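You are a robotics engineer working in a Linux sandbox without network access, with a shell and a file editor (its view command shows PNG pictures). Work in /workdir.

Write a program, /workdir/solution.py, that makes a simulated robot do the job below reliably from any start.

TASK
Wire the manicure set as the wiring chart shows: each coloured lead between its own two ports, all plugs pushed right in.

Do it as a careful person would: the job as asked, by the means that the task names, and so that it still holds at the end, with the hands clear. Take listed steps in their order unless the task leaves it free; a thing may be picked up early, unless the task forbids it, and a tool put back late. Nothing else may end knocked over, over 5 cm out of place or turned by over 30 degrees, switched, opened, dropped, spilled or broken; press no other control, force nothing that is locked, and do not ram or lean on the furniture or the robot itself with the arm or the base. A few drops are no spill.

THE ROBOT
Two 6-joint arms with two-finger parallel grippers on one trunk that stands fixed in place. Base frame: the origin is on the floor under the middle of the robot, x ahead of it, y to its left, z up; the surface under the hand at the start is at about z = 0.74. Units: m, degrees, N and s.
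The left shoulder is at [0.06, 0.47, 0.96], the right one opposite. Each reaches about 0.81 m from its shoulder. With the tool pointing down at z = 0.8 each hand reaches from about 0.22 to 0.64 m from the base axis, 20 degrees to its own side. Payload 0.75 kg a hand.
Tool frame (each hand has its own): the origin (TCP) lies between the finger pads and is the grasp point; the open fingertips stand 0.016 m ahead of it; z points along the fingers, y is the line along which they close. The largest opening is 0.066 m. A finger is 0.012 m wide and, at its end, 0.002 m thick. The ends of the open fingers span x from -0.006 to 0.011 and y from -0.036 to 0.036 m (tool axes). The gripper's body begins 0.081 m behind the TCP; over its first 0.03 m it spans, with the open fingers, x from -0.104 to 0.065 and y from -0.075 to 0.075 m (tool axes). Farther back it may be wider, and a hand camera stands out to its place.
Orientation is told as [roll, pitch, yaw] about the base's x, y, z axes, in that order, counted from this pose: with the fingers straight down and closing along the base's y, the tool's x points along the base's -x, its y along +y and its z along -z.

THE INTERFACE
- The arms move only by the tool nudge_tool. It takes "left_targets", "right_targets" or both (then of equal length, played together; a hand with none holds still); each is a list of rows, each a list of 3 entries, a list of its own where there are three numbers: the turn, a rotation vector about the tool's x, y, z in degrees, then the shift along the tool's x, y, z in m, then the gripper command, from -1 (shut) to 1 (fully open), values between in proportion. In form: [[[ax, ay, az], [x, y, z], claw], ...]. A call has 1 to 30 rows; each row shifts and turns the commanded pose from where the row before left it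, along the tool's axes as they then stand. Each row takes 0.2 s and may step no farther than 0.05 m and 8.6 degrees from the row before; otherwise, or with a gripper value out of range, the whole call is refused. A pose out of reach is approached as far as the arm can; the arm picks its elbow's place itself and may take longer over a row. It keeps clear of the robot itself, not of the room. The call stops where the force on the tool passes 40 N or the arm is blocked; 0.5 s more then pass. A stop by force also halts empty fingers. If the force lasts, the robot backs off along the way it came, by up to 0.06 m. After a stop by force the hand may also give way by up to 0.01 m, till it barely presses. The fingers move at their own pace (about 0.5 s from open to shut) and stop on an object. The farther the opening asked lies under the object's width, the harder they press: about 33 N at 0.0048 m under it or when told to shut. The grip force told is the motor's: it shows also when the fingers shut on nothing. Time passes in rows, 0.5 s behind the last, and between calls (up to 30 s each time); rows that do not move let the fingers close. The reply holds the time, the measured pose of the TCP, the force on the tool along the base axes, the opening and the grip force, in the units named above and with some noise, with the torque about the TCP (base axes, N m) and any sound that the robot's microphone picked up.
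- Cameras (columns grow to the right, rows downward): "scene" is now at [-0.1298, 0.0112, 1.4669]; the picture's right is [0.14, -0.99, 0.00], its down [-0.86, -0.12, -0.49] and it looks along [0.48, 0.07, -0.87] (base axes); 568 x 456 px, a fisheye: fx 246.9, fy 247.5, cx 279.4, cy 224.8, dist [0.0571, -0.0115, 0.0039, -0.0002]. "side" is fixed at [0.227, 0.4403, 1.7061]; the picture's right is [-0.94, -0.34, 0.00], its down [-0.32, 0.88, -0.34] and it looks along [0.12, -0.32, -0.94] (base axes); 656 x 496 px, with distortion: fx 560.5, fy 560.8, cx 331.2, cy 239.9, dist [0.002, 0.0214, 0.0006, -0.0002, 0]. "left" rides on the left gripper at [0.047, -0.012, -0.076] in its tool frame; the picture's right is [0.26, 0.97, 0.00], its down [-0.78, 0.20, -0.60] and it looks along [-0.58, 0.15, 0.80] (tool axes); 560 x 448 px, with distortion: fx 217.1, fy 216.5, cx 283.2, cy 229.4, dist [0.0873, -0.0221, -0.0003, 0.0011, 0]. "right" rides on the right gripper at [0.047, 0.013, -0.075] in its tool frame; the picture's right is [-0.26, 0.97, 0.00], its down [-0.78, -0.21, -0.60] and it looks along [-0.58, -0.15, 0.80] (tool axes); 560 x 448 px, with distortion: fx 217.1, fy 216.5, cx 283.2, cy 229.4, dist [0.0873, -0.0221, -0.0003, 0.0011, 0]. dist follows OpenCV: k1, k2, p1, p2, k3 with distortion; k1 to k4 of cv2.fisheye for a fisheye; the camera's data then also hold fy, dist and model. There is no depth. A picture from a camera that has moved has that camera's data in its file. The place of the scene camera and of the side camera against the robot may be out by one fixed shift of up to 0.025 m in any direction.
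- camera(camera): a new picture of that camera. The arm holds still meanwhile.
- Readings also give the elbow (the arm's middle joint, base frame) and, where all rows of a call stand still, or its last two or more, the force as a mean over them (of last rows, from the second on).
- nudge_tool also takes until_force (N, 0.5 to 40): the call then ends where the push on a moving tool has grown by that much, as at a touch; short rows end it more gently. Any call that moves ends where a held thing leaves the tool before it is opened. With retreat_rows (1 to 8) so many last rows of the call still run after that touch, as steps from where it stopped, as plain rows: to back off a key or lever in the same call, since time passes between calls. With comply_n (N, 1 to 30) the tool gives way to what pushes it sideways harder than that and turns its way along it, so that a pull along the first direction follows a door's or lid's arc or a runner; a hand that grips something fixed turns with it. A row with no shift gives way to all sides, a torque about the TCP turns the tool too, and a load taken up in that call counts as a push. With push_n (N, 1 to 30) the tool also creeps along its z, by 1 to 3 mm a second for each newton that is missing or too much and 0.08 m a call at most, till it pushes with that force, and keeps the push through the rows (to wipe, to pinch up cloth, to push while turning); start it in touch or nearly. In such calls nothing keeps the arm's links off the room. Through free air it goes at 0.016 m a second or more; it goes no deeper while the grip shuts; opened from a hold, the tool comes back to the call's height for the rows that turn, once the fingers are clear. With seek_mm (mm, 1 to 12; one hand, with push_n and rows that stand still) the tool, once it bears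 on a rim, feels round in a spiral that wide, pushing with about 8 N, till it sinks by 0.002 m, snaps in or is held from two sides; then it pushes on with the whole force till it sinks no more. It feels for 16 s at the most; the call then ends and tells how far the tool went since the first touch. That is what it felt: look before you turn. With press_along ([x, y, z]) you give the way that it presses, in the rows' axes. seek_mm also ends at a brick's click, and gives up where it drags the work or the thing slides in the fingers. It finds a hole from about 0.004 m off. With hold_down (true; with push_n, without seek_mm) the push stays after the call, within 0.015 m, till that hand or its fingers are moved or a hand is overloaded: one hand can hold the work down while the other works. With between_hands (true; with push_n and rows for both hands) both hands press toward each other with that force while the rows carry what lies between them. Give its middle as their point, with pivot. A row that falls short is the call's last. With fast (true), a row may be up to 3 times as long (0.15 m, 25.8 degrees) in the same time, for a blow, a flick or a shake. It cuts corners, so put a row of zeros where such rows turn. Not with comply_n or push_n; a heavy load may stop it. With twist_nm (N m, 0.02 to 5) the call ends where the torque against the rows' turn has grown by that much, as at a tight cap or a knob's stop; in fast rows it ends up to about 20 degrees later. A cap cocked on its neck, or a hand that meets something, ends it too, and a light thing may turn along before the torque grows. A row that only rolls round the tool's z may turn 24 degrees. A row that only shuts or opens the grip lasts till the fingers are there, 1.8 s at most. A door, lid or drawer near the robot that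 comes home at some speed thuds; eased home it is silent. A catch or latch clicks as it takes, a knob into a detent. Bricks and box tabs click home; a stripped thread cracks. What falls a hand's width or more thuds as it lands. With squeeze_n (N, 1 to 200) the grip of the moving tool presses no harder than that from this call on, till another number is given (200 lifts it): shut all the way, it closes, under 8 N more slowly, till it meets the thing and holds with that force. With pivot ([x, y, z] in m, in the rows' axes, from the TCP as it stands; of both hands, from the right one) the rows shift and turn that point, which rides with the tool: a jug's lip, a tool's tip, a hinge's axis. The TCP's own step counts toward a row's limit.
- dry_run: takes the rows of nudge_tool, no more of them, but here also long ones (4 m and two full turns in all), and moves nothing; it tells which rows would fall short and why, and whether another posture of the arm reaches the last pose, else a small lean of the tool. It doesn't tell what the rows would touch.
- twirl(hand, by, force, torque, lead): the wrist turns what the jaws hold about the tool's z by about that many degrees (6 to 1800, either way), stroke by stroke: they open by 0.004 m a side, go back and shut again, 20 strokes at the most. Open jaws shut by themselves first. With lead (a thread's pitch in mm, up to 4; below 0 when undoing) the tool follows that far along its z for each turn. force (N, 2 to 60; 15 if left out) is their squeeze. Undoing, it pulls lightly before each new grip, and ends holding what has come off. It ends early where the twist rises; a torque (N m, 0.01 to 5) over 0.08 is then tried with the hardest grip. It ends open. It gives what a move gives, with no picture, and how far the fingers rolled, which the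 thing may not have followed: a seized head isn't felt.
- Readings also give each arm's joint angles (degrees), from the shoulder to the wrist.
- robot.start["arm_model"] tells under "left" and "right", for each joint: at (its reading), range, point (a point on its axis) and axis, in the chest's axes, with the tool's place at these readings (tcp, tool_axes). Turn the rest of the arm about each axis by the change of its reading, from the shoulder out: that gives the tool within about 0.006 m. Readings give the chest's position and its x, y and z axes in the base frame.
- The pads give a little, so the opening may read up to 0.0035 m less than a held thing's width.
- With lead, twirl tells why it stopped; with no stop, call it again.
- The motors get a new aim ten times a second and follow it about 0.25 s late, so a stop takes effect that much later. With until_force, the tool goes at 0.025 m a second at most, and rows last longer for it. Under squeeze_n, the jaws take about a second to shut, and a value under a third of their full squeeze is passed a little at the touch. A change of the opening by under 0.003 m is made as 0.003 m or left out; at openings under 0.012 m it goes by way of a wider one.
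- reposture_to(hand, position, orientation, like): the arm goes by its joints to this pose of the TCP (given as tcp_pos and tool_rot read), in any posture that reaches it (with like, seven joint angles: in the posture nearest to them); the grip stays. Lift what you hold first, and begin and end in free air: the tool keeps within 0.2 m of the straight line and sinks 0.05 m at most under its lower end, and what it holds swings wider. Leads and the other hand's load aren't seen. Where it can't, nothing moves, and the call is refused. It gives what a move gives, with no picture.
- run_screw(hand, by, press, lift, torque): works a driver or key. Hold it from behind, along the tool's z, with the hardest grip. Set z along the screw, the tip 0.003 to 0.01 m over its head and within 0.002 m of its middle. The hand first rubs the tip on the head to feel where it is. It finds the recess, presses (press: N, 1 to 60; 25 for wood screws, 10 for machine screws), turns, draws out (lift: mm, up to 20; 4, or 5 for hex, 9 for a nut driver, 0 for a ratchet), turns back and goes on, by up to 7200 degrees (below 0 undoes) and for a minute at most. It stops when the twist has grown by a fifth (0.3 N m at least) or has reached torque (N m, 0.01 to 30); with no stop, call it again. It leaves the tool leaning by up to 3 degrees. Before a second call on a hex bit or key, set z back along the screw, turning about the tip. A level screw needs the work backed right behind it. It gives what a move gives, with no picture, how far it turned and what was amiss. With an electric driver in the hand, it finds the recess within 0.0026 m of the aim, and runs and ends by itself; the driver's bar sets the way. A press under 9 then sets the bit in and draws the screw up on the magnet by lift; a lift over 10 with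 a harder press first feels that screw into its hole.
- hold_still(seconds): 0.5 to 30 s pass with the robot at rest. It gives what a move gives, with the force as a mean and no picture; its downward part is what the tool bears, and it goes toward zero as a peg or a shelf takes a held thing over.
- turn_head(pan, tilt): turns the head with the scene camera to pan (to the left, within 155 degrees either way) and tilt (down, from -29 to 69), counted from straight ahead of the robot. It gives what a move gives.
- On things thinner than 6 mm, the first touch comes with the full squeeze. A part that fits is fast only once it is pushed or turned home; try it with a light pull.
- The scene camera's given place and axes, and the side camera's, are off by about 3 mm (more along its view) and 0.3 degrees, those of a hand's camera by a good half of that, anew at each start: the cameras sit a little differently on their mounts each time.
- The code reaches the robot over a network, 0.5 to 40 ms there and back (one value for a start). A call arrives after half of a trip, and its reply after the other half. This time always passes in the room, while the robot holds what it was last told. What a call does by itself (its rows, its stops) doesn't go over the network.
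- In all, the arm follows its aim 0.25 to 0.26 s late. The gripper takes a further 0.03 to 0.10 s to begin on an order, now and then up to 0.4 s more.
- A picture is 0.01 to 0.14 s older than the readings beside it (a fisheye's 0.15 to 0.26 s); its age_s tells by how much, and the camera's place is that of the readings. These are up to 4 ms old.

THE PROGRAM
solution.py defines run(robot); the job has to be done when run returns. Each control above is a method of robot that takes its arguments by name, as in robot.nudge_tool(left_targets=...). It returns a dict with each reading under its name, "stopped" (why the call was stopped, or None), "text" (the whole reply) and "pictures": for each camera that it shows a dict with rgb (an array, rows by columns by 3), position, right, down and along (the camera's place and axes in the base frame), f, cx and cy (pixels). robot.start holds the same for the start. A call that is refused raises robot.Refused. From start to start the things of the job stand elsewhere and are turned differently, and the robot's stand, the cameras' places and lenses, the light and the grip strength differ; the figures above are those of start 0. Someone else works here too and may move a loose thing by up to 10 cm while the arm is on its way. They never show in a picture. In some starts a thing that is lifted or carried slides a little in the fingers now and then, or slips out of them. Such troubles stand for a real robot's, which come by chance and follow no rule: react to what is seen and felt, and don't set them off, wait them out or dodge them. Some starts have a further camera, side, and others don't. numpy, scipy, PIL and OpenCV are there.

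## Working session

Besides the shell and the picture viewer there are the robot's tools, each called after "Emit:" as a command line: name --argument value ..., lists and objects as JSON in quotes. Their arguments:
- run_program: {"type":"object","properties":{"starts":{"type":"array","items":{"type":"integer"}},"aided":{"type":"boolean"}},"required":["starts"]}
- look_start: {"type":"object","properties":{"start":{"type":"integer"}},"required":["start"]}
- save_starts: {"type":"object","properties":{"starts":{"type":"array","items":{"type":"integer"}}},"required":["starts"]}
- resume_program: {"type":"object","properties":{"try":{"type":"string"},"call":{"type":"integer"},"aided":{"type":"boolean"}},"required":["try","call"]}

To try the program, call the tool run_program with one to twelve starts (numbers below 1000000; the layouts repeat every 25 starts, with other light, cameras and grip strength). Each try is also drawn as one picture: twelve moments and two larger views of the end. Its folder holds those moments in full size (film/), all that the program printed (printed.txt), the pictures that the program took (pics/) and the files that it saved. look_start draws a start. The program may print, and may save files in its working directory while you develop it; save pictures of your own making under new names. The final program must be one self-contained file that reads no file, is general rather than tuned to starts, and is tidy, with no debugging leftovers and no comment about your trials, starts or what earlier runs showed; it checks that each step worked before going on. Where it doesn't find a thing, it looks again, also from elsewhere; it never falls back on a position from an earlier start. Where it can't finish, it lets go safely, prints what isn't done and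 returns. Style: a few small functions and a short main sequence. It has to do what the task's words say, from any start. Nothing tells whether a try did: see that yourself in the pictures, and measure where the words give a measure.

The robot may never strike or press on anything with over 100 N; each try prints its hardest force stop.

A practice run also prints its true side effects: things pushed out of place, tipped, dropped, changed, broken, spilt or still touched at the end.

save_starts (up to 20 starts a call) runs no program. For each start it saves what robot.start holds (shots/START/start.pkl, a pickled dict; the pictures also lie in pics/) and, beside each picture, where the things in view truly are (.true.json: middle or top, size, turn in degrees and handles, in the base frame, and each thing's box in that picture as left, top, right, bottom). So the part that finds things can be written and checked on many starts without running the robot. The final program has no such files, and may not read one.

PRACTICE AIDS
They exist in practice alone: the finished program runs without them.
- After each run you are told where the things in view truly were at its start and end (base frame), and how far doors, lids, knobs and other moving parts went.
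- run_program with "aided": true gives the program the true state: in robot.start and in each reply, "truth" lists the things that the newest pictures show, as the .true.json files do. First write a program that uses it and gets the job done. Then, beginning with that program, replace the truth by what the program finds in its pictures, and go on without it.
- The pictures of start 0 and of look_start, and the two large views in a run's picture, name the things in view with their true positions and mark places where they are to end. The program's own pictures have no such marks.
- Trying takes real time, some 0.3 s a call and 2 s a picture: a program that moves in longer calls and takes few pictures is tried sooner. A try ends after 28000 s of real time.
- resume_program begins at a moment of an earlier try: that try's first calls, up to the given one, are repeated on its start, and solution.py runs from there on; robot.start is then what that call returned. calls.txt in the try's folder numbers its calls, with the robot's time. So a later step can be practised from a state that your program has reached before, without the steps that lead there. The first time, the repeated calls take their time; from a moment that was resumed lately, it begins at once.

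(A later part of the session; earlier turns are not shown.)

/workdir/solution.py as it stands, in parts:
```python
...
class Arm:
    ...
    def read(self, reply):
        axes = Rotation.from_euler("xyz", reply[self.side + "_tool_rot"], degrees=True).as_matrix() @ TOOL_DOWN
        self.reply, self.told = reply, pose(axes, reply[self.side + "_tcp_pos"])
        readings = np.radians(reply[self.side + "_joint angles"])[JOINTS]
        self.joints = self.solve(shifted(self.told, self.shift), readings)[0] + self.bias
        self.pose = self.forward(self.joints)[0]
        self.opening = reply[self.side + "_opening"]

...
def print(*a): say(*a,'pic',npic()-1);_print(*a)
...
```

```bash
cd /workdir; cat src/g_take.py src/h_plug_in.py
```

```text
# ---------------------------------------------------------------- taking a plug and laying it down

CARRY_HEIGHT, HOIST_HEIGHT = 0.055, 0.4
# How far behind the hand the free end of a hoisted lead hangs.
OVERHANG = 0.06


def park(arm):
    rest = pose(TOOL_DOWN, [0.28, 0.5 * arm.sign, 0.93])
    if distance(arm.pose, rest) > 0.03:
        arm.claw = OPEN
        arm.go(shifted(arm.pose, max(0.86 - arm.pose[2, 3], 0) * UP), rest, pace=0.04)
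    arm.right_wrist()


def expected_grip(arm, tilt):
    """The planned grip, as far to one side as the camera last saw a plug between the fingers."""
    return shifted(planned_grip(tilt), [0, arm.held[1, 3], 0])


def hover(arm, faces, plug, tilt, height):
    """The hand's pose at a height over a lying plug."""
    cost, roll = roll_at_table(arm, faces, plug, tilt)
    if cost > 40:
        raise Trouble("the plug is out of reach")
    return shifted(hand_for(plug, roll, expected_grip(arm, tilt)), height * drawn_back(arm, plug))


def outlined_plugs(view, faces, colour, middle, reach):
    """The lying plugs round a place whose outlines a hand's camera makes out, the nearest first."""
    found = [shifted(plug, (TABLE + PLUG_RADIUS - plug[2, 3]) * UP)
             for score, plug in lying_plugs(view, colour, middle[:3, 3], (reach, reach)) if score > 0.45]
    fits = [fit_plug(view, colour, plug, [0.01, 0.01, 0.002, 0.01, 0.04, 0.15]) for plug in found]
    return sorted((plug for plug, share in fits if share > 0.3 and in_front(plug, faces)), key=lambda plug: distance(plug, middle))


def scan_table(arms, faces, port, colour):
    """The plugs that the hands' cameras find on the table on both sides of a port."""
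    plugs = []
    for aside in (-0.24, -0.08, 0.08, 0.24):
        spot = spot_before(faces, port, aside, 0.16)
        arm = arms[0] if spot[1, 3] > 0 else arms[1]
        hand = shifted(hand_for(spot, 0, planned_grip(0)), 0.16 * UP)
        if strain(arm, hand, faces, 0.8) < 4:
            arm.go(hand, pace=0.04)
            plugs += outlined_plugs(arm.look(), faces, colour, spot, 0.18)
            park(arm)
    return plugs


def sight_plug(view, faces, colour, guess, reach):
    plugs = outlined_plugs(view, faces, colour, guess, reach)
    if not plugs:
        raise Trouble(f"there is no {colour} plug under the hand")
    return plugs[0]


def see_grip(arm, view, colour):
    """Measures where the held plug sits in the tool's axes."""
    def behind_finger(points):
        return (points[:, 0] > -0.006) & (points[:, 1] * arm.sign < -0.003)

    starts = [moved(arm.pose @ arm.held, [slide, 0, 0, 0, 0, 0]) for slide in (0, -0.006, 0.006)]
    fits = [fit_plug(view, colour, start, [0.004, 0.002, 0.003, 0.01, 0.12, 0.02], behind_finger) for start in starts]
    plug, share = max(fits[1:] + [(fits[0][0], fits[0][1] + 0.03)], key=lambda fit: fit[1])
    if share < 0.25 or not arm.holds_plug():
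        raise Trouble(f"the {colour} plug is not in the fingers")
    arm.held = np.linalg.inv(arm.pose) @ plug


def close_on(arm, colour, tilt):
    arm.grip(SHUT)
    arm.held = expected_grip(arm, tilt)
    if not arm.holds_plug():
        raise Trouble(f"the fingers did not close on the {colour} plug")


def snagged(arm, view, others):
    """Whether another lead lies on the held plug."""
    x, y = np.mgrid[-0.018:0.012:0.0005, -0.003:0.0031:0.001]
    top = carry(arm.pose @ arm.held, np.dstack([x, y * (x > -BODY_END), 0 * x]))
    return any((view.sample(tint(view, colour), top) > 0.6).mean() > 0.04 for colour in others)


def crowded(view, plug, colour):
    """Whether a lead lies on a plug or where the fingers would close round it."""
    x, y = np.mgrid[-0.026:0.016:0.001, -0.026:0.0261:0.001]
    shares = [view.sample(tint(view, lead) * view.free, carry(plug, np.dstack([x, y, 0 * x]))) * (lead != colour or np.abs(y) > 0.012)
              for lead in LEADS]
    return (np.max(shares, axis=0) > 0.6).mean() > 0.01


def reach_round(arm, grasp, slant, parting):
    """Brings the fingers down round a plug, and again, wider, if they land on it. To part the leads near it, they come shut."""
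    if parting:
        arm.grip(SHUT)
        for height in (0.034, 0.02):
            arm.creep(shifted(grasp, height * (UP + slant) / 2))
        arm.grip(NARROW)
    else:
        arm.creep(shifted(grasp, 0.016 * slant))
    arm.creep(grasp)
    if arm.pose[2, 3] > grasp[2, 3] + 0.013:
        arm.grip(arm.claw + AJAR - NARROW)
        for height in (0.045, 0.016, 0):
            arm.creep(shifted(grasp, height * slant))


def take(arm, faces, colour, plug, tilt):
    """Picks up the plug that the hand is over."""
    arm.claw, start = AJAR, hover(arm, faces, plug, tilt, 0)
    arm.go(shifted(start, 0.065 * drawn_back(arm, plug)))
    arm.creep(shifted(start, 0.043 * drawn_back(arm, plug)))
    table = arm.look()
    plug = sight_plug(table, faces, colour, plug, 0.02)
    reach_round(arm, shifted(hover(arm, faces, plug, tilt, 0), -0.003 * UP), drawn_back(arm, plug), crowded(table, plug, colour))
    arm.origin = arm.pose
    close_on(arm, colour, tilt)
    arm.go(shifted(arm.pose, CARRY_HEIGHT * UP - 0.02 * plug[:3, 0]))
    view, others = arm.look(), set(LEADS) - {colour}
    if snagged(arm, view, others):
        steps = [0.035 * heading(yaw_of(plug[:3, 0]) + angle) for angle in np.radians([90, 135, 180, -135, -90])]
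        arm.origin = shifted(arm.origin, min(steps, key=lambda step: clutter(table, shifted(plug, step), others)))
        raise Trouble(f"another lead came up with the {colour} plug")
    see_grip(arm, view, colour)


def let_go(arm):
    arm.grip(NARROW)
    arm.go(shifted(arm.pose, 0.03 * UP - 0.04 * arm.pose[:3, 2] + 0.01 * arm.pose[:3, 0]))


def lay_down(arm, hand):
    arm.go(shifted(hand, CARRY_HEIGHT * UP), shifted(hand, 0.015 * UP))
    arm.go(shifted(hand, -0.002 * UP), pace=0.006)
    let_go(arm)


def held_high(arm, place, height):
    """The hand's pose at a height over a place on the table, leaning away from the shoulder as far as suits the arm."""
    hands = {tilt: pose(tool_axes(yaw_of(place - arm.points[1]), tilt, 0), [*place[:2], TABLE + height]) for tilt in (1.3, 1.15, 1, 0.85, 0.7)}
    return hands[min(hands, key=lambda tilt: strain(arm, hands[tilt], {}, 1.0) + (tilt - 0.85) ** 2)]


def hoist(arm, landing):
    """Lifts the held plug's whole lead clear of the table, and lets its free end down at the landing, pointing ahead."""
    end = landing[:3, 3] + OVERHANG * heading(yaw_of(landing[:3, 3] - arm.points[1]))
    for place, height in ((arm.pose[:3, 3], HOIST_HEIGHT), (end, HOIST_HEIGHT), (end, 0.35), (end - 0.09 * landing[:3, 0], 0.25)):
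        if not (arm.go(held_high(arm, place, height), pace=0.02) and arm.holds_plug()):
            raise Trouble("the lead could not be lifted over")


def stand_down(arm):
    """Puts back what the hand holds, and clears the table."""
    if arm.holds_plug() and arm.origin is not None and distance(arm.pose, arm.origin) > 0.01:
        arm.go(shifted(arm.pose, -0.03 * (arm.pose @ arm.held)[:3, 0] * [1, 1, 0]))
        lay_down(arm, arm.origin)
    elif arm.claw == SHUT:
        let_go(arm)
    park(arm)


# ---------------------------------------------------------------- plugging in

# How deep a pin must be seen to be: before any firm push has shown its full depth, and at the least.
DEEP, SEATED = PIN_LENGTH - 0.0012, PIN_LENGTH - 0.0022
# How far a face may seem to move from one look to the next, while it stands and while it is pushed.
STANDING = [0.0007, 0.0007, 0.0007, 0.004, 0.004, 0.004]
SLIDING = [0.001, 0.0003, 0.004, 0.002, 0.01, 0.002]


def inspect(arm, faces, port, colour, tilt):
    """Looks at a port from above and sets its face right. Gives how deep a plug's pin is in it, or None."""
    name, _, place = port
    roll = roll_at_port(arm, faces, port, planned_grip(tilt))[1]
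    arm.claw = OPEN
    for gap, height, twist in ((0.05, 0.07, 0.05), (0.09, 0.1, 0.15)):
        arm.go(shifted(hand_for(socket(faces[name], place, gap), roll, planned_grip(tilt)), height * UP), pace=0.04)
        view = arm.look()
        hide_leads(view)
        face, match, area = find_face(view, name, faces[name], gap, twist)
        if match > 0.75 and area > 0.0008:
            faces[name] = face
            fits = [fit_plug(view, colour, socket(face, place, gap), [0.004, 0.0004, 0.0004, 0.01, 0.03, 0.03]) for gap in (-0.01, -0.003)]
            plug, share = max(fits, key=lambda fit: fit[1])
            return -pin_offset(face, place, plug)[2] if share > 0.3 else None
    raise Trouble(f"the {name.lower()} is not where it seemed to be")


class Insertion:
    """Guides a held plug into a port by the hand's camera.

    A picture gives the line of sight to the pin well, and its distance poorly; scale sets that right at a touch.
    """

    def __init__(self, arm, faces, port, colour):
        self.arm, self.faces, self.port, self.colour, (self.name, _, self.place) = arm, faces, port, colour, port
        self.scale, self.bearable = 0.99, 40

    def choose_roll(self):
        cost, self.roll = roll_at_port(self.arm, self.faces, self.port, self.arm.held)
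        along, _, up = carry(np.linalg.inv(self.arm.held), PAD)
        if cost > self.bearable or not -0.012 < along < 0.004 or abs(up) > 0.007:
            raise Trouble(f"the {self.colour} plug sits badly in the fingers")
        self.bearable = min(self.bearable, cost + 5)

    def take_stance(self, load):
        """Notes how the hand is turned against the face and how its joints trail, to keep both through the pushes."""
        self.axes = turn(-UP * yaw_of(self.faces[self.name][:3, 2])) @ self.hand(0)[:3, :3]
        self.lag, self.steer, self.load = self.arm.lag(), np.zeros(3), load

    def grip(self):
        return shifted(self.arm.held, (self.scale - 1) * (carry(self.arm.held, [PIN_TIP, 0, 0]) - self.arm.eye))

    def hand(self, gap):
        return hand_for(socket(self.faces[self.name], self.place, gap), self.roll, self.grip())

    def offset(self):
        return pin_offset(self.faces[self.name], self.place, self.arm.pose @ self.grip())

    def rescale(self, axes):
        """Moves the pin along its line of sight till it is nearest to the port in these axes of the face."""
        eye = carry(np.linalg.inv(self.faces[self.name]) @ self.arm.pose, self.arm.eye) - [self.place, PORT_HEIGHT, 0]
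        sight = (self.offset() - eye)[axes] / self.scale
        self.scale = -eye[axes] @ sight / (sight @ sight)

    def look(self, priors, spread, reach):
        """Measures the plug in the fingers and the face afresh. Tells whether the face was made out."""
        view = self.arm.look()
        see_grip(self.arm, view, self.colour)
        hide_leads(view)
        corners = [(x, y * r, z * r) for x, r in ((0, 0.007), (BODY_END, 0.007), (PIN_TIP, 0.003)) for y in (-1, 1) for z in (-1, 1)]
        cv2.fillConvexPoly(view.free, cv2.convexHull(np.int32(view.project(carry(self.arm.pose @ self.arm.held, corners)))), 0)
        fits = [align_face(view, self.name, start, prior, np.diag(1 / np.square(spread))) for start, prior in priors]
        face, _, match, _ = max(fits, key=lambda fit: fit[2])
        if match < 0.7:
            found, score, _ = find_face(view, self.name, priors[0][0], reach, 0.0)
            face, match = (found, score) if score > max(0.75, match + 0.1) else (face, match)
        self.faces[self.name] = face if match > 0.55 else priors[0][0]
        return match > 0.55

    def line_up(self, gaps):
        """Brings the pin up to the port. Tells whether it stands true."""
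        self.arm.go(self.hand(gaps[0] + 0.014))
        anchor, seen = self.faces[self.name], False
        for gap in gaps:
            if gap < 0.015 and not seen:
                raise Trouble(f"the {self.name.lower()} is not where it was")
            self.arm.creep(self.hand(gap))
            seen |= self.look([(self.faces[self.name], anchor)], STANDING, np.clip(gap / 2, 0.005, 0.02))
            anchor = anchor if distance(anchor, self.faces[self.name]) < 0.005 else self.faces[self.name]
        return np.linalg.norm(self.offset()[:2]) < 0.002

    def press(self):
        """Presses along the port's axis, and steers the pads back as they stray from it. Tells whether the plug snapped in.

        The load is raised for the next press unless the hand made good way, as it does while the unit slides.
        """
        arm, face, gap = self.arm, self.faces[self.name], self.offset()[2]
        pads, axes = carry(self.hand(gap - 0.0015), PAD), turn(UP * yaw_of(face[:3, 2])) @ self.axes
        joints = arm.solve(pose(axes, pads + face[:3, :3] @ self.steer - axes @ PAD), arm.joints)[0]
        torques = arm.forward(joints)[1][:3].T @ -face[:3, 2] * self.load
        arm.send([joints + self.lag + torques / STIFFNESS])
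        stray, snapped = (carry(arm.pose, PAD) - pads) @ face[:3, :3], "snap" in str(arm.reply.get("heard"))
        self.steer = np.clip(self.steer - stray * [0.3, 0.7, 0], -0.007, 0.007)
        if snapped or gap - self.offset()[2] < 0.0035:
            self.load += 2 if self.load < 12 else 3
        return snapped

    def push(self, top):
        """Presses on up to a load, for a short way at most. Tells whether the plug snapped in, and whether it was seen."""
        face, start, snapped = self.faces[self.name], self.arm.pose, False
        while self.load <= top and distance(start, self.arm.pose) < 0.01 and not snapped:
            snapped = self.press()
        if snapped:
            self.press()
        travel = carry(self.arm.pose, PAD) - carry(start, PAD)
        return snapped, self.look([(shifted(face, share * travel),) * 2 for share in (0.5, 1, 0)], SLIDING, 0.015)

    def entered(self):
        """Whether the pin, as it was last seen, is in the port's mouth. If not, it is taken to rest on the face."""
        scale = self.scale
        self.rescale([0, 1])
        if np.linalg.norm(self.offset()[:2]) < 0.002 and self.offset()[2] < -0.001:
            return True
        self.rescale([2])
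        self.scale = np.clip(self.scale, scale - 0.03, scale + 0.03)
        return False

    def push_home(self):
        """Pushes on, also while the unit slides back to the rail. Tells whether the plug is home."""
        for _ in range(10):
            before = self.arm.pose
            snapped, seen = self.push(24)
            if snapped or (seen and not self.entered()):
                return snapped
            if distance(before, self.arm.pose) < 0.002:
                return seen and -self.offset()[2] > SEATED
            self.load = min(self.load, 18)
        return False

    def run(self):
        self.choose_roll()
        if not self.arm.go(shifted(self.hand(0.075), 0.02 * UP)):
            raise Trouble(f"the {self.colour} plug did not get to its port")
        self.arm.misses[self.port] += 1
        for attempt in range(5):
            if self.line_up((0.05, 0.035, 0.022, 0.013, 0.007, 0.003)[2 * bool(attempt):]):
                self.take_stance(0)
                _, seen = self.push(6)
                if (not seen or self.entered()) and self.push_home():
                    self.arm.misses[self.port] -= 1
                    return
            self.choose_roll()
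        raise Trouble(f"the {self.colour} plug would not go in")


def push_further(arm, faces, port, colour, tilt, depth):
    """Takes hold of a plug that is part way in its port, and pushes it home."""
    name, _, place = port
    grasp = hand_for(socket(faces[name], place, -depth), roll_at_port(arm, faces, port, planned_grip(tilt))[1], planned_grip(tilt))
    back = -grasp[:3, 2] + 0.4 * faces[name][:3, 2]
    arm.claw, arm.origin = NARROW, None
    arm.go(shifted(grasp, 0.05 * back))
    for gap in (0.03, 0.015, 0):
        arm.creep(shifted(grasp, gap * back))
    close_on(arm, colour, tilt)
    insertion = Insertion(arm, faces, port, colour)
    insertion.look([(faces[name],) * 2], STANDING, 0.01)
    insertion.choose_roll()
    insertion.take_stance(8)
    insertion.push_home()
```

```bash
cd /workdir; cat src/i_main.py; cat dev_head.py dev_tail.py | head -120; cat mk.sh
```

```text
# ---------------------------------------------------------------- the job

# The lead between the hub and the control has to cross the dock's. It is set aside while that one is wired,
# since a loop that lies over a loose plug is tugged out when that plug is taken.
HUB_PORTS, DOCK_PORTS, CROSSING_PORTS = [3, 2, 1, 0], [7, 6], [4, 5]
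ORDER = HUB_PORTS + DOCK_PORTS + CROSSING_PORTS
# Where that lead is laid: before which port, and how far to the right of it its right end.
ASIDE, BACK = (PORTS[7], 0.185), (PORTS[5], -0.02)
ATTEMPTS, ROUNDS = 3, 4


def make_way(arms, arm):
    for other in arms:
        if other is not arm:
            park(other)


def fetch(arms, view, faces, port, colour, plug, onward):
    """Gets a lying plug into a hand that suits the onward ways, if need be by way of a better spot. Gives that (arm, tilt)."""
    for _ in range(5):
        taker, bringer = route(arms, faces, onward, plug)
        arm, tilt = taker
        make_way(arms, arm)
        arm.claw = OPEN
        arm.go(hover(arm, faces, plug, tilt, 0.09), pace=0.04)
        guess, plug = plug, sight_plug(arm.look(), faces, colour, plug, 0.08)
        if distance(guess, plug) > 0.035 or guess[:3, 0] @ plug[:3, 0] < 0.9:
            continue
        take(arm, faces, colour, plug, tilt)
        if taker == bringer:
            return bringer
        plug = free_spot(view, faces, port, (taker, bringer), 0, 0.12)
        lay_down(arm, hand_for(plug, roll_at_table(arm, faces, plug, tilt)[1], arm.held))
    raise Trouble(f"the {colour} plug could not be fetched")


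def wire_port(arms, view, faces, port, colour, plug, wanted):
    """Sees to it that one port has its plug, at the wanted depth or as deep as it will go. Gives the depth."""
    to_port = ways_to_port(arms, faces, port)
    arm, tilt = easiest(to_port, "port") if plug is None else route(arms, faces, to_port, plug)[1]
    depth = inspect(arm, faces, port, colour, tilt)
    if depth is None:
        if plug is None:
            raise Trouble(f"there is no loose {colour} plug in sight")
        arm, tilt = fetch(arms, view, faces, port, colour, plug, to_port)
        Insertion(arm, faces, port, colour).run()
        let_go(arm)
        depth = inspect(arm, faces, port, colour, tilt)
    if depth is not None and depth < wanted:
        push_further(arm, faces, port, colour, tilt, depth)
        let_go(arm)
        depth = inspect(arm, faces, port, colour, tilt)
    if depth is None or depth < SEATED:
        raise Trouble(f"the {colour} plug is not right in")
    return depth


class Job:
    """What is known of the bench, and which ports are still to be wired. Its steps are run by retry."""

    def __init__(self, robot):
        self.robot, self.arms, self.faces, self.wiring = robot, [Arm(robot, "left"), Arm(robot, "right")], {}, None
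        self.todo, self.wanted = list(ORDER), [DEEP] * len(PORTS)

    def retry(self, step, *arguments):
        """Runs a step till it works, and clears the table after each attempt. Tells whether it did work."""
        for attempt in range(ATTEMPTS):
            try:
                step(attempt, *arguments)
                return True
            except (Trouble, self.robot.Refused) as trouble:
                print("Trouble:", trouble)
            finally:
                for arm in self.arms:
                    stand_down(arm)
        return False

    def read_bench(self, attempt):
        """Finds the units and reads the lead's colour for each port off the chart."""
        make_way(self.arms, None)
        view = overview(self.robot, self.faces, attempt)
        self.wiring = len(self.faces) == len(UNITS) and read_chart(view, self.faces)
        if not self.wiring:
            raise Trouble("the units or the chart cannot be made out")

    def calibrate(self, attempt, arm, name):
        if not calibrate(arm, self.faces, "POWER HUB" if attempt == 1 else name):
            overview(self.robot, self.faces, attempt + 1)
            raise Trouble(f"the {arm.side} hand's camera cannot make out the units")

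    def find_plugs(self, attempt, port, colour, count):
        """An overview and the loose plugs of a colour. The hands look too if one is missing, and at the last attempt."""
        view = overview(self.robot, self.faces, attempt)
        plugs = loose_plugs(view, self.faces, colour)
        if len(first_distinct(plugs, count)) < count or attempt == ATTEMPTS - 1:
            plugs = scan_table(self.arms, self.faces, port, colour) + plugs
        return view, first_distinct(plugs, count)

    def move_lead(self, attempt, colour, port, aside):
        """Lifts a loose lead over the others with the right hand, and lays it down before a port."""
        view, plugs = self.find_plugs(attempt, PORTS[7], colour, 2)
        if not plugs:
            raise Trouble(f"there is no loose {colour} plug in sight")
        right, faces, others = self.arms[1:], self.faces, set(LEADS) - {colour}
        plugs.sort(key=lambda plug: min(ways_to_plug(right, faces, plug).values()) + 40 * clutter(view, plug, others))
        arm, tilt = fetch(self.arms, view, faces, port, colour, plugs[attempt % len(plugs)], ways_to_port(right, faces, port))
        spot = free_spot(view, faces, port, [(arm, tilt)], aside - 0.1, 0.02)
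        hoist(arm, spot_before(faces, port, aside, 0.075))
        lay_down(arm, hand_for(spot, roll_at_table(arm, faces, spot, tilt)[1], arm.held))
        park(arm)
        if len(self.find_plugs(0, port, colour, 2)[1]) < 2:
            raise Trouble(f"an end of the {colour} lead is not on the table")

    def wire(self, attempt, index):
        """Wires one port and strikes it off. Of a lead's two loose plugs, the left one goes to the left port."""
        colour = self.wiring[index]
        ends = sorted(other for other in self.todo if self.wiring[other] == colour)
        view, plugs = self.find_plugs(attempt, PORTS[index], colour, len(ends))
        depth = wire_port(self.arms, view, self.faces, PORTS[index], colour, dict(zip(ends, plugs * 2)).get(index), self.wanted[index])
        self.wanted[index] = min(depth - 0.0008, PIN_LENGTH - 0.0007)
        self.todo.remove(index)

    def wire_all(self, indices):
        """Wires these ports. One that fails gets another turn after the others, whose leads may have been in its way."""
        for index in indices * 2:
            if index in self.todo:
                self.retry(self.wire, index)

    def check(self, attempt):
        """Looks at every port, since one lead may have tugged at another, and lists those whose plug is not seen right in."""
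        overview(self.robot, self.faces, attempt)
        self.todo = list(ORDER)
        for index, port in enumerate(PORTS):
            with suppress(Trouble):
                arm, tilt = easiest(ways_to_port(self.arms, self.faces, port), "port")
                make_way(self.arms, arm)
                if (inspect(arm, self.faces, port, self.wiring[index], tilt) or 0) >= self.wanted[index]:
                    self.todo.remove(index)


def run(robot):
    job = Job(robot)
    left, right = job.arms
    if job.retry(job.read_bench) and job.retry(job.calibrate, left, "DUST EXTRACTOR") and job.retry(job.calibrate, right, "DRILL CONTROL"):
        crossing = job.wiring[CROSSING_PORTS[0]]
        job.wire_all(HUB_PORTS)
        job.retry(job.move_lead, crossing, *ASIDE)
        job.wire_all(DOCK_PORTS)
        job.retry(job.move_lead, crossing, *BACK)
        for _ in range(ROUNDS):
            job.wire_all(ORDER)
            job.retry(job.check)
            if not job.todo:
                break
    print("Not wired: " + ", ".join(" ".join(PORTS[index][:2]) for index in job.todo) if job.todo else "All plugs are in.")

import pickle
np.set_printoptions(precision=1,suppress=True,linewidth=190)
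def true_plug(t):
    a=np.radians(t['yaw']+90);R=Rotation.from_euler('ZY',[a,-np.radians(t['tilt']-90)]).as_matrix()
    return pose(R,np.array(t['centre']))
def true_face(t):
    f=heading(np.radians(t['yaw']+90));return pose(np.array([[f[1],-f[0],0],UP,-f]).T,np.array([*t['centre'][:2],.744])-.075*f)
class Spy:
    def __init__(s,r): s.r=r;s.start=r.start;s.Refused=r.Refused;s.log=[];s.last=r.start;s.tag='';s.truth=r.start.get('truth') or [];s.known={t['name']:t for t in s.truth}
    def __getattr__(s,n):
        def f(**k):
            x=getattr(s.r,n)(**k)
            if n=='camera': s.log.append(dict(s.last,pictures=x['pictures'],truth=x.get('truth'),tag=s.tag));s.truth=x.get('truth') or [];s.known.update({t['name']:t for t in s.truth})
            else:
                s.last=x;s.log.append(dict(x,call=(n,k)))
                ls=[l[:70] for l in x['text'].split('\n') if 'out of reach' in l or ':' not in l or not l.startswith(('t:','left','right','chest','head ','stops so'))]
                if ls: say('   !',len(s.log),ls)
            return x
        return f
    def dump(s): pickle.dump(s.log,open('log.pkl','wb'))

# ---- development harness
import time,traceback
SPY=None;LOG=[]
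def say(*a): LOG.append(' '.join(('[%s]'%' '.join('%.1f'%y for y in x)) if isinstance(x,np.ndarray) else str(x) for x in a))
def tplug(colour,near):
    ts=[t for t in SPY.truth if t['name']==colour+' plug']
    return min(ts,key=lambda t:np.linalg.norm(t['centre']-near)) if ts else None
def wrap(name,after,owner=None):
    f=getattr(owner,name) if owner else globals()[name]
    def g(*a,**k):
        if name in('sight_plug','inspect','look','take','calibrate','scan_table'):SPY.tag=name
        r=f(*a,**k)
        try:after(r,*a,**k)
        except Exception as e: say('devfail',name,repr(e))
        return r
    setattr(owner,name,g) if owner else globals().__setitem__(name,g)
def npic():return sum('call' not in r for r in SPY.log)
LST={'share':[]}
def note(**k):
    [r for r in SPY.log if 'call' not in r][-1].update(k)
wrap('fit_plug',lambda r,*a:LST['share'].append(r[1]))
def sh():
    s=max(LST['share'] or [0]);LST['share']=[];return 's%.2f'%s
wrap('align_face',lambda r,*a:LST.update(match=r[2],area=r[3]*1e4))
wrap('read_chart',lambda r,*a:say('chart',r))
wrap('calibrate',lambda r,arm,*a:say('cal',arm.side,r,np.degrees(arm.bias),arm.shift*1e3))
def d_sight(r,view,faces,c,guess,reach):
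    t=tplug(c,r[:3,3]);say(' sight',npic()-1,r[:3,3]*1e3,'yaw %.0f pitch %.0f'%(np.degrees(yaw_of(r[:3,0])),np.degrees(r[2,0])),'moved',(r-guess)[:3,3]*1e3,sh());note(plug=r,colour=c);LST['plug']=r
wrap('sight_plug',d_sight)
def d_take(r,arm,faces,c,plug,tilt):
    d=step_between(planned_grip(tilt),arm.held);say(' took',npic()-1,arm.side,'tilt %.0f'%np.degrees(tilt),arm.opening,d[:3]*1e3,np.degrees(d[4:]),sh(),'off',carry(np.linalg.inv(LST['plug']),carry(LST['closed'],expected_grip(arm,tilt)[:3,3]))*1e3);note(held=arm.held,colour=c)
wrap('take',d_take)
def d_inspect(r,arm,faces,port,c,tilt):
    say(' inspect',npic()-1,arm.side[0],port[0][:5],'m%.2f a%.0f'%(LST['match'],LST['area']),'depth',r and round(r*1e3,1),sh());note(face=faces[port[0]],port=port,colour=c)
wrap('inspect',d_inspect)
def d_look(r,s,*a):
    t=tplug(s.colour,s.arm.pose[:3,3]);u=SPY.known.get(s.name.lower());true=t and u and pin_offset(true_face(u),s.place,true_plug(t))*1e3
    F=np.linalg.norm(s.arm.reply[s.arm.side+'_contact_force'])
    say('  look',npic()-1,s.offset()*1e3,*(('true',true,t['tilt']) if t and u else ()),sh(),'m%.2f a%.0f'%(LST['match'],LST['area']),'g',s.arm.held[:3,3]*1e3,'%.0f'%np.degrees(np.arcsin(s.arm.held[2,0])),'k%.3f F%.0f'%(s.scale,F),'r%.0f e%.0f w%.0f'%(np.degrees(getattr(s,'roll',0)),*np.degrees(s.arm.joints[[2,4]])))
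    note(face=s.faces[s.name],held=s.arm.held,colour=s.colour,port=(s.name,'',s.place),true=true)
wrap('look',d_look,Insertion)
wrap('push',lambda r,s,*a:say('  push to',s.load,r,'steer',s.steer*1e3),Insertion)
wrap('push_home',lambda r,s,*a:say('  home',r,s.offset()*1e3,'k%.3f'%s.scale),Insertion)
wrap('line_up',lambda r,s,*a:say('  lined',r),Insertion)
wrap('lay_down',lambda r,arm,hand:say(' laid',arm.side,hand[:3,3]*1e3))
_lk=Arm.look
def _look(arm):
    v=_lk(arm);note(bias=arm.bias,shift=arm.shift,held0=arm.held);return v
Arm.look=_look
_wp=wire_port
def wire_port(arms,view,faces,port,colour,plug,w):
    say('PORT',PORTS.index(port),colour,'call',len(SPY.log),'pic',npic());return _wp(arms,view,faces,port,colour,plug,w)
wrap('push_further',lambda r,*a:say(' further'))
wrap('scan_table',lambda r,*a:say(' scanned'))
_ml=Job.move_lead
def _move(self,a,c,port,*r):
    say('PORT M',port[0][:5],'call',len(SPY.log),'pic',npic());return _ml(self,a,c,port,*r)
Job.move_lead=_move
wrap('crowded',lambda r,*a:r and say(' crowded'))
wrap('close_on',lambda r,arm,*a:LST.update(closed=arm.pose))
_print=print
def print(*a): say(*a,'pic',npic()-1);_print(*a)
_run=run
def run(robot):
    global SPY
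    SPY=Spy(robot);t0=time.process_time()
    try:_run(SPY)
    except Exception: say(traceback.format_exc());_print(traceback.format_exc()[-600:])
    finally:
        SPY.dump();open('dev.txt','w').write('\n'.join(LOG)+'\n');_print('cpu %.0f'%(time.process_time()-t0),'tries',sum(l.startswith('PORT') for l in LOG))
cat src/*.py dev_head.py dev_tail.py > solution.py; python -c "import solution"
```

```bash
cd /workdir; cp -r src src_v7; cat src/*.py > solution.py; python -c "import solution; print('ok')"; grep -n "truth\|open(\|pickle\|import " solution.py; python - <<'E'
import ast,re,collections
s=open('/workdir/solution.py').read()
t=ast.parse(s)
names=collections.Counter(re.findall(r'[A-Za-z_]\w*',s))
for n in ast.walk(t):
    if isinstance(n,(ast.FunctionDef,ast.ClassDef)) and names[n.name]<2: print('unused def',n.name)
    if isinstance(n,ast.Name) and isinstance(n.ctx,ast.Store) and names[n.id]<2: print('unused var',n.id)
    if isinstance(n,ast.arg) and names[n.arg]<2: print('unused arg',n.arg)
for f in ast.walk(t):
    if isinstance(f,ast.FunctionDef):
        loads={n.id for n in ast.walk(f) if isinstance(n,ast.Name) and isinstance(n.ctx,ast.Load)}
        for a in f.args.args:
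            if a.arg not in loads and a.arg!='self': print('arg unused',f.name,a.arg)
        for n in ast.walk(f):
            if isinstance(n,ast.Name) and isinstance(n.ctx,ast.Store) and n.id not in loads and n.id!='_': print('local unused',f.name,n.id)
print(max(len(l) for l in s.split('\n')), s.count('\n'))
print([i for i,m in enumerate(s.split('\n')) if i>2 and s.split('\n')[i-2:i+1]==['','','']])
E
```

```text
ok
2:from collections import Counter
3:from contextlib import suppress
4:from functools import lru_cache
5:from itertools import product
7:import cv2
8:import numpy as np
9:from scipy.optimize import least_squares
10:from scipy.spatial.transform import Rotation
143 1289
[547]
```

Emit:
run_program --starts '[100,101,102,103,104,105,106,107,108,109]'

```text
start 100: the program ran to its end; ended at 486 s after 468 calls; force stops 9, the hardest at 44 N; side effects: none; picture: runs/029_start100/film.png
truly, at the start (base frame, m): yellow lead middle [0.272, 0.302, 0.742]; yellow plug middle [0.393, 0.478, 0.747], turned -87.0 degrees; yellow plug middle [0.41, 0.139, 0.747], turned -87.0 degrees; blue lead middle [0.311, 0.393, 0.743]; blue plug middle [0.425, 0.401, 0.747], turned -124.0 degrees; blue plug middle [0.348, 0.285, 0.747], turned -124.0 degrees; green lead middle [0.311, 0.019, 0.743]; green plug middle [0.417, 0.061, 0.747], turned -97.0 degrees; green plug middle [0.402, -0.048, 0.747], turned -97.0 degrees; red lead middle [0.284, -0.07, 0.744]; red plug middle [0.371, 0.008, 0.747], turned -75.0 degrees; red plug middle [0.389, -0.104, 0.747], turned -75.0 degrees; dust extractor middle [0.554, 0.336, 0.784], turned -89.0 degrees; drill control middle [0.534, -0.078, 0.79], turned -89.0 degrees; power hub middle [0.545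, 0.121, 0.783], turned -90.0 degrees; nail lamp middle [0.555, 0.535, 0.816], turned -90.0 degrees
truly, at the end (base frame, m): yellow lead middle [0.34, 0.302, 0.753]; yellow plug middle [0.467, 0.485, 0.78], turned -90.0 degrees; yellow plug middle [0.463, 0.118, 0.78], turned -89.0 degrees; blue lead middle [0.374, 0.237, 0.762]; blue plug middle [0.466, 0.3, 0.78], turned -89.0 degrees; blue plug middle [0.461, 0.178, 0.78], turned -88.0 degrees; green lead middle [0.368, -0.176, 0.76]; green plug middle [0.464, -0.119, 0.78], turned -92.0 degrees; green plug middle [0.465, -0.229, 0.78], turned -86.0 degrees; red lead middle [0.368, 0.01, 0.759]; red plug middle [0.464, 0.059, 0.78], turned -91.0 degrees; red plug middle [0.466, -0.039, 0.78], turned -91.0 degrees; nail lamp middle [0.556, 0.535, 0.816], turned -90.0 degrees; dust extractor middle [0.555, 0.336, 0.784], turned -89.0 degrees; handpiece dock middle [0.554, -0.224, 0.848], turned -87.0 degrees
All plugs are in.

start 101: the program ran to its end; ended at 472 s after 460 calls; force stops 5, the hardest at 40 N; side effects: none; picture: runs/029_start101/film.png
truly, at the start (base frame, m): yellow lead middle [0.269, 0.27, 0.741]; yellow plug middle [0.392, 0.443, 0.747], turned -88.0 degrees; yellow plug middle [0.405, 0.104, 0.747], turned -88.0 degrees; blue lead middle [0.329, 0.296, 0.743]; blue plug middle [0.443, 0.306, 0.747], turned -123.0 degrees; blue plug middle [0.368, 0.188, 0.747], turned -123.0 degrees; green lead middle [0.328, -0.067, 0.743]; green plug middle [0.41, 0.006, 0.747], turned -80.0 degrees; green plug middle [0.44, -0.097, 0.747], turned -79.0 degrees; red lead middle [0.331, -0.071, 0.744]; red plug middle [0.452, -0.039, 0.747], turned -100.0 degrees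; red plug middle [0.4, -0.154, 0.747], turned -105.0 degrees; power hub middle [0.573, 0.068, 0.783], turned -87.0 degrees; drill control middle [0.6, -0.136, 0.79], turned -91.0 degrees; dust extractor middle [0.605, 0.275, 0.784], turned -90.0 degrees; handpiece dock middle [0.571, -0.285, 0.848], turned -96.0 degrees
truly, at the end (base frame, m): yellow lead middle [0.379, 0.242, 0.753]; yellow plug middle [0.514, 0.421, 0.78], turned -86.0 degrees; yellow plug middle [0.5, 0.067, 0.78], turned -89.0 degrees; blue lead middle [0.418, 0.183, 0.761]; blue plug middle [0.516, 0.239, 0.78], turned -90.0 degrees; blue plug middle [0.498, 0.126, 0.78], turned -87.0 degrees; green lead middle [0.405, -0.215, 0.76]; green plug middle [0.517, -0.177, 0.78], turned -91.0 degrees; green plug middle [0.486, -0.275, 0.78], turned -95.0 degrees; red lead middle [0.412, -0.048, 0.759]; red plug middle [0.501, 0.008, 0.78], turned -92.0 degrees; red plug middle [0.517, -0.098, 0.78], turned -88.0 degrees; nail lamp middle [0.599, 0.477, 0.816], turned -86.0 degrees; handpiece dock middle [0.575, -0.285, 0.848], turned -96.0 degrees; dust extractor middle [0.606, 0.275, 0.784], turned -90.0 degrees
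All plugs are in.

start 102: the program ran to its end; ended at 490 s after 464 calls; force stops 11, the hardest at 42 N; side effects: none; picture: runs/029_start102/film.png
truly, at the start (base frame, m): yellow lead middle [0.301, 0.222, 0.742]; yellow plug middle [0.39, 0.416, 0.747], turned -78.0 degrees; yellow plug middle [0.464, 0.084, 0.747], turned -78.0 degrees; blue lead middle [0.373, 0.244, 0.743]; blue plug middle [0.461, 0.318, 0.747], turned -88.0 degrees; blue plug middle [0.466, 0.178, 0.747], turned -88.0 degrees; green lead middle [0.294, 0.085, 0.744]; green plug middle [0.396, 0.134, 0.747], turned -93.0 degrees; green plug middle [0.39, 0.025, 0.747], turned -93.0 degrees; red lead middle [0.345, -0.146, 0.743]; red plug middle [0.42, -0.061, 0.747], turned -70.0 degrees; red plug middle [0.457, -0.165, 0.747], turned -70.0 degrees; drill control middle [0.605, -0.135, 0.79], turned -90.0 degrees; handpiece dock middle [0.601, -0.283, 0.848], turned -94.0 degrees; power hub middle [0.605, 0.065, 0.783], turned -90.0 degrees; dust extractor middle [0.589, 0.273, 0.784], turned -85.0 degrees
truly, at the end (base frame, m): yellow lead middle [0.399, 0.247, 0.753]; yellow plug middle [0.517, 0.435, 0.78], turned -90.0 degrees; yellow plug middle [0.517, 0.065, 0.78], turned -90.0 degrees; blue lead middle [0.424, 0.172, 0.763]; blue plug middle [0.512, 0.231, 0.78], turned -84.0 degrees; blue plug middle [0.517, 0.125, 0.78], turned -90.0 degrees; green lead middle [0.419, -0.218, 0.76]; green plug middle [0.517, -0.175, 0.78], turned -90.0 degrees; green plug middle [0.514, -0.277, 0.78], turned -94.0 degrees; red lead middle [0.42, -0.048, 0.767]; red plug middle [0.516, -0.096, 0.78], turned 93.0 degrees; red plug middle [0.516, 0.005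, 0.78], turned 92.0 degrees; nail lamp middle [0.606, 0.485, 0.816], turned -90.0 degrees; dust extractor middle [0.598, 0.275, 0.784], turned -84.0 degrees; handpiece dock middle [0.603, -0.283, 0.848], turned -94.0 degrees
All plugs are in.

start 103: the program ran to its end; ended at 525 s after 488 calls; force stops 11, the hardest at 45 N; side effects: none; picture: runs/029_start103/film.png
truly, at the start (base frame, m): yellow lead middle [0.281, 0.339, 0.742]; yellow plug middle [0.452, 0.467, 0.747], turned -106.0 degrees; yellow plug middle [0.359, 0.14, 0.747], turned -106.0 degrees; blue lead middle [0.343, 0.363, 0.743]; blue plug middle [0.454, 0.391, 0.747], turned -113.0 degrees; blue plug middle [0.399, 0.263, 0.747], turned -113.0 degrees; green lead middle [0.345, 0.077, 0.743]; green plug middle [0.457, 0.091, 0.747], turned -112.0 degrees; green plug middle [0.417, -0.011, 0.747], turned -112.0 degrees; red lead middle [0.311, -0.068, 0.743]; red plug middle [0.424, -0.071, 0.747], turned -120.0 degrees; red plug middle [0.369, -0.165, 0.747], turned -120.0 degrees; dust extractor middle [0.59, 0.316, 0.784], turned -87.0 degrees; nail lamp middle [0.581, 0.536, 0.816], turned -89.0 degrees; drill control middle [0.595, -0.085, 0.79], turned -96.0 degrees; power hub middle [0.597, 0.11, 0.783], turned -88.0 degrees
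truly, at the end (base frame, m): yellow lead middle [0.388, 0.286, 0.752]; yellow plug middle [0.513, 0.478, 0.779], turned -86.0 degrees; yellow plug middle [0.512, 0.105, 0.78], turned -87.0 degrees; blue lead middle [0.421, 0.214, 0.762]; blue plug middle [0.513, 0.274, 0.78], turned -85.0 degrees; blue plug middle [0.509, 0.165, 0.78], turned -87.0 degrees; green lead middle [0.423, -0.174, 0.759]; green plug middle [0.516, -0.128, 0.78], turned -92.0 degrees; green plug middle [0.517, -0.233, 0.78], turned -91.0 degrees; red lead middle [0.419, -0.003, 0.759]; red plug middle [0.515, 0.046, 0.78], turned -89.0 degrees; red plug middle [0.517, -0.048, 0.78], turned -90.0 degrees; nail lamp middle [0.596, 0.537, 0.816], turned -84.0 degrees; dust extractor middle [0.599, 0.317, 0.784], turned -85.0 degrees
Trouble: there is no red plug under the hand
All plugs are in.

start 104: the program ran to its end; ended at 504 s after 468 calls; force stops 9, the hardest at 56 N; side effects: none; picture: runs/029_start104/film.png
truly, at the start (base frame, m): yellow lead middle [0.26, 0.302, 0.742]; yellow plug middle [0.352, 0.496, 0.747], turned -78.0 degrees; yellow plug middle [0.424, 0.164, 0.747], turned -78.0 degrees; blue lead middle [0.231, 0.232, 0.746]; blue plug middle [0.284, 0.341, 0.747], turned -58.0 degrees; blue plug middle [0.336, 0.213, 0.747], turned -58.0 degrees; green lead middle [0.29, 0.035, 0.743]; green plug middle [0.398, 0.071, 0.747], turned -100.0 degrees; green plug middle [0.378, -0.037, 0.747], turned -100.0 degrees; red lead middle [0.276, -0.097, 0.743]; red plug middle [0.389, -0.107, 0.747], turned -124.0 degrees; red plug middle [0.327, -0.198, 0.747], turned -124.0 degrees; drill control middle [0.54, -0.092, 0.79], turned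 -91.0 degrees; power hub middle [0.555, 0.115, 0.783], turned -90.0 degrees; nail lamp middle [0.549, 0.523, 0.816], turned -91.0 degrees; dust extractor middle [0.555, 0.325, 0.784], turned -90.0 degrees
truly, at the end (base frame, m): yellow lead middle [0.337, 0.289, 0.753]; yellow plug middle [0.461, 0.474, 0.78], turned -91.0 degrees; yellow plug middle [0.467, 0.115, 0.78], turned -91.0 degrees; blue lead middle [0.377, 0.231, 0.761]; blue plug middle [0.466, 0.289, 0.779], turned -90.0 degrees; blue plug middle [0.467, 0.175, 0.78], turned -90.0 degrees; green lead middle [0.369, -0.188, 0.76]; green plug middle [0.464, -0.134, 0.78], turned -93.0 degrees; red lead middle [0.37, 0.003, 0.761]; red plug middle [0.466, 0.056, 0.78], turned -93.0 degrees; red plug middle [0.466, -0.055, 0.781], turned -91.0 degrees; nail lamp middle [0.551, 0.524, 0.816], turned -90.0 degrees; dust extractor middle [0.556, 0.325, 0.784], turned -90.0 degrees; handpiece dock middle [0.556, -0.244, 0.848], turned -90.0 degrees
Trouble: there is no red plug under the hand
All plugs are in.

start 105: the program ran to its end; ended at 513 s after 481 calls; force stops 6, the hardest at 45 N; side effects: none; picture: runs/029_start105/film.png
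truly, at the start (base frame, m): yellow lead middle [0.319, 0.223, 0.742]; yellow plug middle [0.417, 0.412, 0.747], turned -80.0 degrees; yellow plug middle [0.475, 0.078, 0.747], turned -81.0 degrees; blue lead middle [0.334, 0.205, 0.743]; blue plug middle [0.421, 0.28, 0.747], turned -87.0 degrees; blue plug middle [0.428, 0.14, 0.747], turned -87.0 degrees; green lead middle [0.338, 0.011, 0.744]; green plug middle [0.45, 0.024, 0.747], turned -110.0 degrees; green plug middle [0.412, -0.072, 0.747], turned -110.0 degrees; red lead middle [0.308, -0.249, 0.743]; red plug middle [0.418, -0.222, 0.747], turned -106.0 degrees; red plug middle [0.388, -0.328, 0.747], turned -106.0 degrees; dust extractor middle [0.575, 0.218, 0.784], turned -84.0 degrees; drill control middle [0.565, -0.182, 0.79], turned -88.0 degrees; power hub middle [0.599, 0.013, 0.783], turned -91.0 degrees; nail lamp middle [0.569, 0.432, 0.816], turned -95.0 degrees
truly, at the end (base frame, m): yellow lead middle [0.373, 0.202, 0.753]; yellow plug middle [0.481, 0.388, 0.78], turned -95.0 degrees; yellow plug middle [0.51, 0.015, 0.78], turned -93.0 degrees; blue lead middle [0.417, 0.121, 0.761]; blue plug middle [0.504, 0.18, 0.78], turned -84.0 degrees; blue plug middle [0.511, 0.075, 0.78], turned -91.0 degrees; green lead middle [0.404, -0.258, 0.76]; green plug middle [0.507, -0.218, 0.78], turned -96.0 degrees; red lead middle [0.414, -0.091, 0.767]; red plug middle [0.514, -0.139, 0.78], turned 86.0 degrees; red plug middle [0.509, -0.045, 0.78], turned 89.0 degrees; nail lamp middle [0.574, 0.432, 0.816], turned -94.0 degrees; handpiece dock middle [0.584, -0.324, 0.848], turned -96.0 degrees
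All plugs are in.

start 106: the program ran to its end; ended at 497 s after 469 calls; force stops 9, the hardest at 40 N; side effects: none; picture: runs/029_start106/film.png
truly, at the start (base frame, m): yellow lead middle [0.263, 0.21, 0.74]; yellow plug middle [0.354, 0.402, 0.747], turned -78.0 degrees; yellow plug middle [0.425, 0.07, 0.747], turned -78.0 degrees; blue lead middle [0.328, 0.197, 0.743]; blue plug middle [0.372, 0.303, 0.747], turned -60.0 degrees; blue plug middle [0.441, 0.181, 0.747], turned -60.0 degrees; green lead middle [0.327, -0.14, 0.743]; green plug middle [0.377, -0.039, 0.747], turned -56.0 degrees; green plug middle [0.439, -0.129, 0.747], turned -56.0 degrees; red lead middle [0.358, -0.327, 0.743]; red plug middle [0.443, -0.253, 0.747], turned -78.0 degrees; red plug middle [0.466, -0.361, 0.747], turned -78.0 degrees; drill control middle [0.572, -0.188, 0.79], turned -90.0 degrees; power hub middle [0.574, 0.009, 0.783], turned -90.0 degrees; handpiece dock middle [0.602, -0.329, 0.848], turned -90.0 degrees; dust extractor middle [0.584, 0.207, 0.784], turned -92.0 degrees
truly, at the end (base frame, m): yellow lead middle [0.37, 0.201, 0.753]; yellow plug middle [0.497, 0.385, 0.78], turned -97.0 degrees; yellow plug middle [0.485, 0.009, 0.78], turned -90.0 degrees; blue lead middle [0.411, 0.125, 0.759]; blue plug middle [0.516, 0.173, 0.779], turned -89.0 degrees; blue plug middle [0.485, 0.069, 0.78], turned -90.0 degrees; green lead middle [0.419, -0.278, 0.76]; green plug middle [0.514, -0.231, 0.78], turned -94.0 degrees; green plug middle [0.516, -0.328, 0.78], turned -90.0 degrees; red lead middle [0.405, -0.107, 0.764]; red plug middle [0.516, -0.152, 0.78], turned 89.0 degrees; red plug middle [0.485,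 -0.051, 0.78], turned 90.0 degrees; nail lamp middle [0.59, 0.426, 0.816], turned -95.0 degrees; handpiece dock middle [0.606, -0.328, 0.848], turned -90.0 degrees
All plugs are in.

start 107: the program ran to its end; ended at 569 s after 519 calls; force stops 5, the hardest at 40 N; side effects: none; picture: runs/029_start107/film.png
truly, at the start (base frame, m): yellow lead middle [0.33, 0.311, 0.742]; yellow plug middle [0.431, 0.499, 0.747], turned -81.0 degrees; yellow plug middle [0.483, 0.163, 0.747], turned -81.0 degrees; blue lead middle [0.38, 0.339, 0.743]; blue plug middle [0.491, 0.367, 0.747], turned -113.0 degrees; blue plug middle [0.435, 0.239, 0.747], turned -113.0 degrees; green lead middle [0.405, 0.055, 0.743]; green plug middle [0.508, 0.102, 0.747], turned -94.0 degrees; green plug middle [0.5, -0.008, 0.747], turned -94.0 degrees; red lead middle [0.397, -0.132, 0.743]; red plug middle [0.503, -0.09, 0.747], turned -97.0 degrees; red plug middle [0.489, -0.199, 0.747], turned -97.0 degrees; dust extractor middle [0.639, 0.37, 0.784], turned -93.0 degrees; nail lamp middle [0.614, 0.583, 0.816], turned -92.0 degrees; power hub middle [0.634, 0.157, 0.783], turned -91.0 degrees; drill control middle [0.632, -0.036, 0.79], turned -85.0 degrees
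truly, at the end (base frame, m): yellow lead middle [0.433, 0.347, 0.753]; yellow plug middle [0.562, 0.53, 0.78], turned -84.0 degrees; yellow plug middle [0.558, 0.162, 0.78], turned -95.0 degrees; blue lead middle [0.474, 0.277, 0.762]; blue plug middle [0.566, 0.333, 0.78], turned -89.0 degrees; blue plug middle [0.562, 0.221, 0.78], turned -92.0 degrees; green lead middle [0.469, -0.14, 0.76]; green plug middle [0.564, -0.081, 0.78], turned -89.0 degrees; green plug middle [0.566, -0.196, 0.78], turned -91.0 degrees; red lead middle [0.461, 0.048, 0.759]; red plug middle [0.553, 0.103, 0.78], turned -96.0 degrees; red plug middle [0.56, -0.003, 0.78], turned -83.0 degrees; nail lamp middle [0.645, 0.59, 0.816], turned -83.0 degrees; dust extractor middle [0.655, 0.37, 0.784], turned -89.0 degrees
All plugs are in.

start 108: the program ran to its end; ended at 580 s after 541 calls; force stops 12, the hardest at 40 N; side effects: none; picture: runs/029_start108/film.png
truly, at the start (base frame, m): yellow lead middle [0.298, 0.239, 0.725]; yellow plug middle [0.4, 0.424, 0.747], turned -81.0 degrees; yellow plug middle [0.446, 0.093, 0.747], turned -82.0 degrees; blue lead middle [0.332, 0.224, 0.743]; blue plug middle [0.406, 0.311, 0.747], turned -78.0 degrees; blue plug middle [0.435, 0.174, 0.747], turned -78.0 degrees; green lead middle [0.393, -0.076, 0.744]; green plug middle [0.463, 0.014, 0.747], turned -69.0 degrees; green plug middle [0.507, -0.09, 0.747], turned -68.0 degrees; red lead middle [0.377, -0.066, 0.744]; red plug middle [0.478, -0.043, 0.747], turned -112.0 degrees; red plug middle [0.464, -0.15, 0.747], turned -111.0 degrees; dust extractor middle [0.642, 0.284, 0.784], turned -93.0 degrees; nail lamp middle [0.644, 0.495, 0.816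], turned -86.0 degrees; drill control middle [0.638, -0.139, 0.79], turned -95.0 degrees; power hub middle [0.637, 0.069, 0.783], turned -91.0 degrees
truly, at the end (base frame, m): yellow lead middle [0.436, 0.253, 0.754]; yellow plug middle [0.563, 0.437, 0.78], turned -85.0 degrees; yellow plug middle [0.563, 0.075, 0.78], turned -93.0 degrees; blue lead middle [0.47, 0.192, 0.763]; blue plug middle [0.553, 0.252, 0.78], turned -93.0 degrees; blue plug middle [0.565, 0.135, 0.78], turned -92.0 degrees; green lead middle [0.464, -0.223, 0.76]; green plug middle [0.556, -0.173, 0.78], turned -96.0 degrees; green plug middle [0.564, -0.279, 0.78], turned -92.0 degrees; red lead middle [0.466, -0.035, 0.765]; red plug middle [0.564, -0.093, 0.78], turned 85.0 degrees; red plug middle [0.56, 0.014, 0.78], turned 92.0 degrees; nail lamp middle [0.647, 0.495, 0.816], turned -85.0 degrees
All plugs are in.

start 109: the program ran to its end; ended at 484 s after 457 calls; force stops 13, the hardest at 40 N; side effects: none; picture: runs/029_start109/film.png
truly, at the start (base frame, m): yellow lead middle [0.263, 0.284, 0.733]; yellow plug middle [0.385, 0.457, 0.747], turned -87.0 degrees; yellow plug middle [0.4, 0.122, 0.747], turned -88.0 degrees; blue lead middle [0.324, 0.305, 0.743]; blue plug middle [0.436, 0.325, 0.747], turned -118.0 degrees; blue plug middle [0.371, 0.201, 0.747], turned -118.0 degrees; green lead middle [0.363, -0.04, 0.743]; green plug middle [0.441, 0.042, 0.747], turned -72.0 degrees; green plug middle [0.474, -0.062, 0.747], turned -72.0 degrees; red lead middle [0.308, -0.273, 0.743]; red plug middle [0.367, -0.176, 0.747], turned -60.0 degrees; red plug middle [0.421, -0.272, 0.747], turned -60.0 degrees; dust extractor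 middle [0.605, 0.275, 0.784], turned -90.0 degrees; drill control middle [0.605, -0.135, 0.79], turned -90.0 degrees; power hub middle [0.586, 0.073, 0.783], turned -89.0 degrees; handpiece dock middle [0.598, -0.27, 0.848], turned -87.0 degrees
truly, at the end (base frame, m): yellow lead middle [0.382, 0.251, 0.754]; yellow plug middle [0.515, 0.437, 0.78], turned -86.0 degrees; yellow plug middle [0.5, 0.074, 0.78], turned -90.0 degrees; blue lead middle [0.419, 0.188, 0.763]; blue plug middle [0.517, 0.24, 0.78], turned -90.0 degrees; green lead middle [0.418, -0.227, 0.759]; green plug middle [0.517, -0.175, 0.78], turned -90.0 degrees; green plug middle [0.513, -0.276, 0.78], turned -87.0 degrees; red lead middle [0.411, -0.043, 0.767]; red plug middle [0.517, -0.095, 0.78], turned 90.0 degrees; red plug middle [0.5, 0.014, 0.78], turned 89.0 degrees; nail lamp middle [0.602, 0.492, 0.816], turned -87.0 degrees; dust extractor middle [0.606, 0.275, 0.784], turned -90.0 degrees; handpiece dock middle [0.602, -0.27, 0.848], turned -87.0 degrees
All plugs are in.
```

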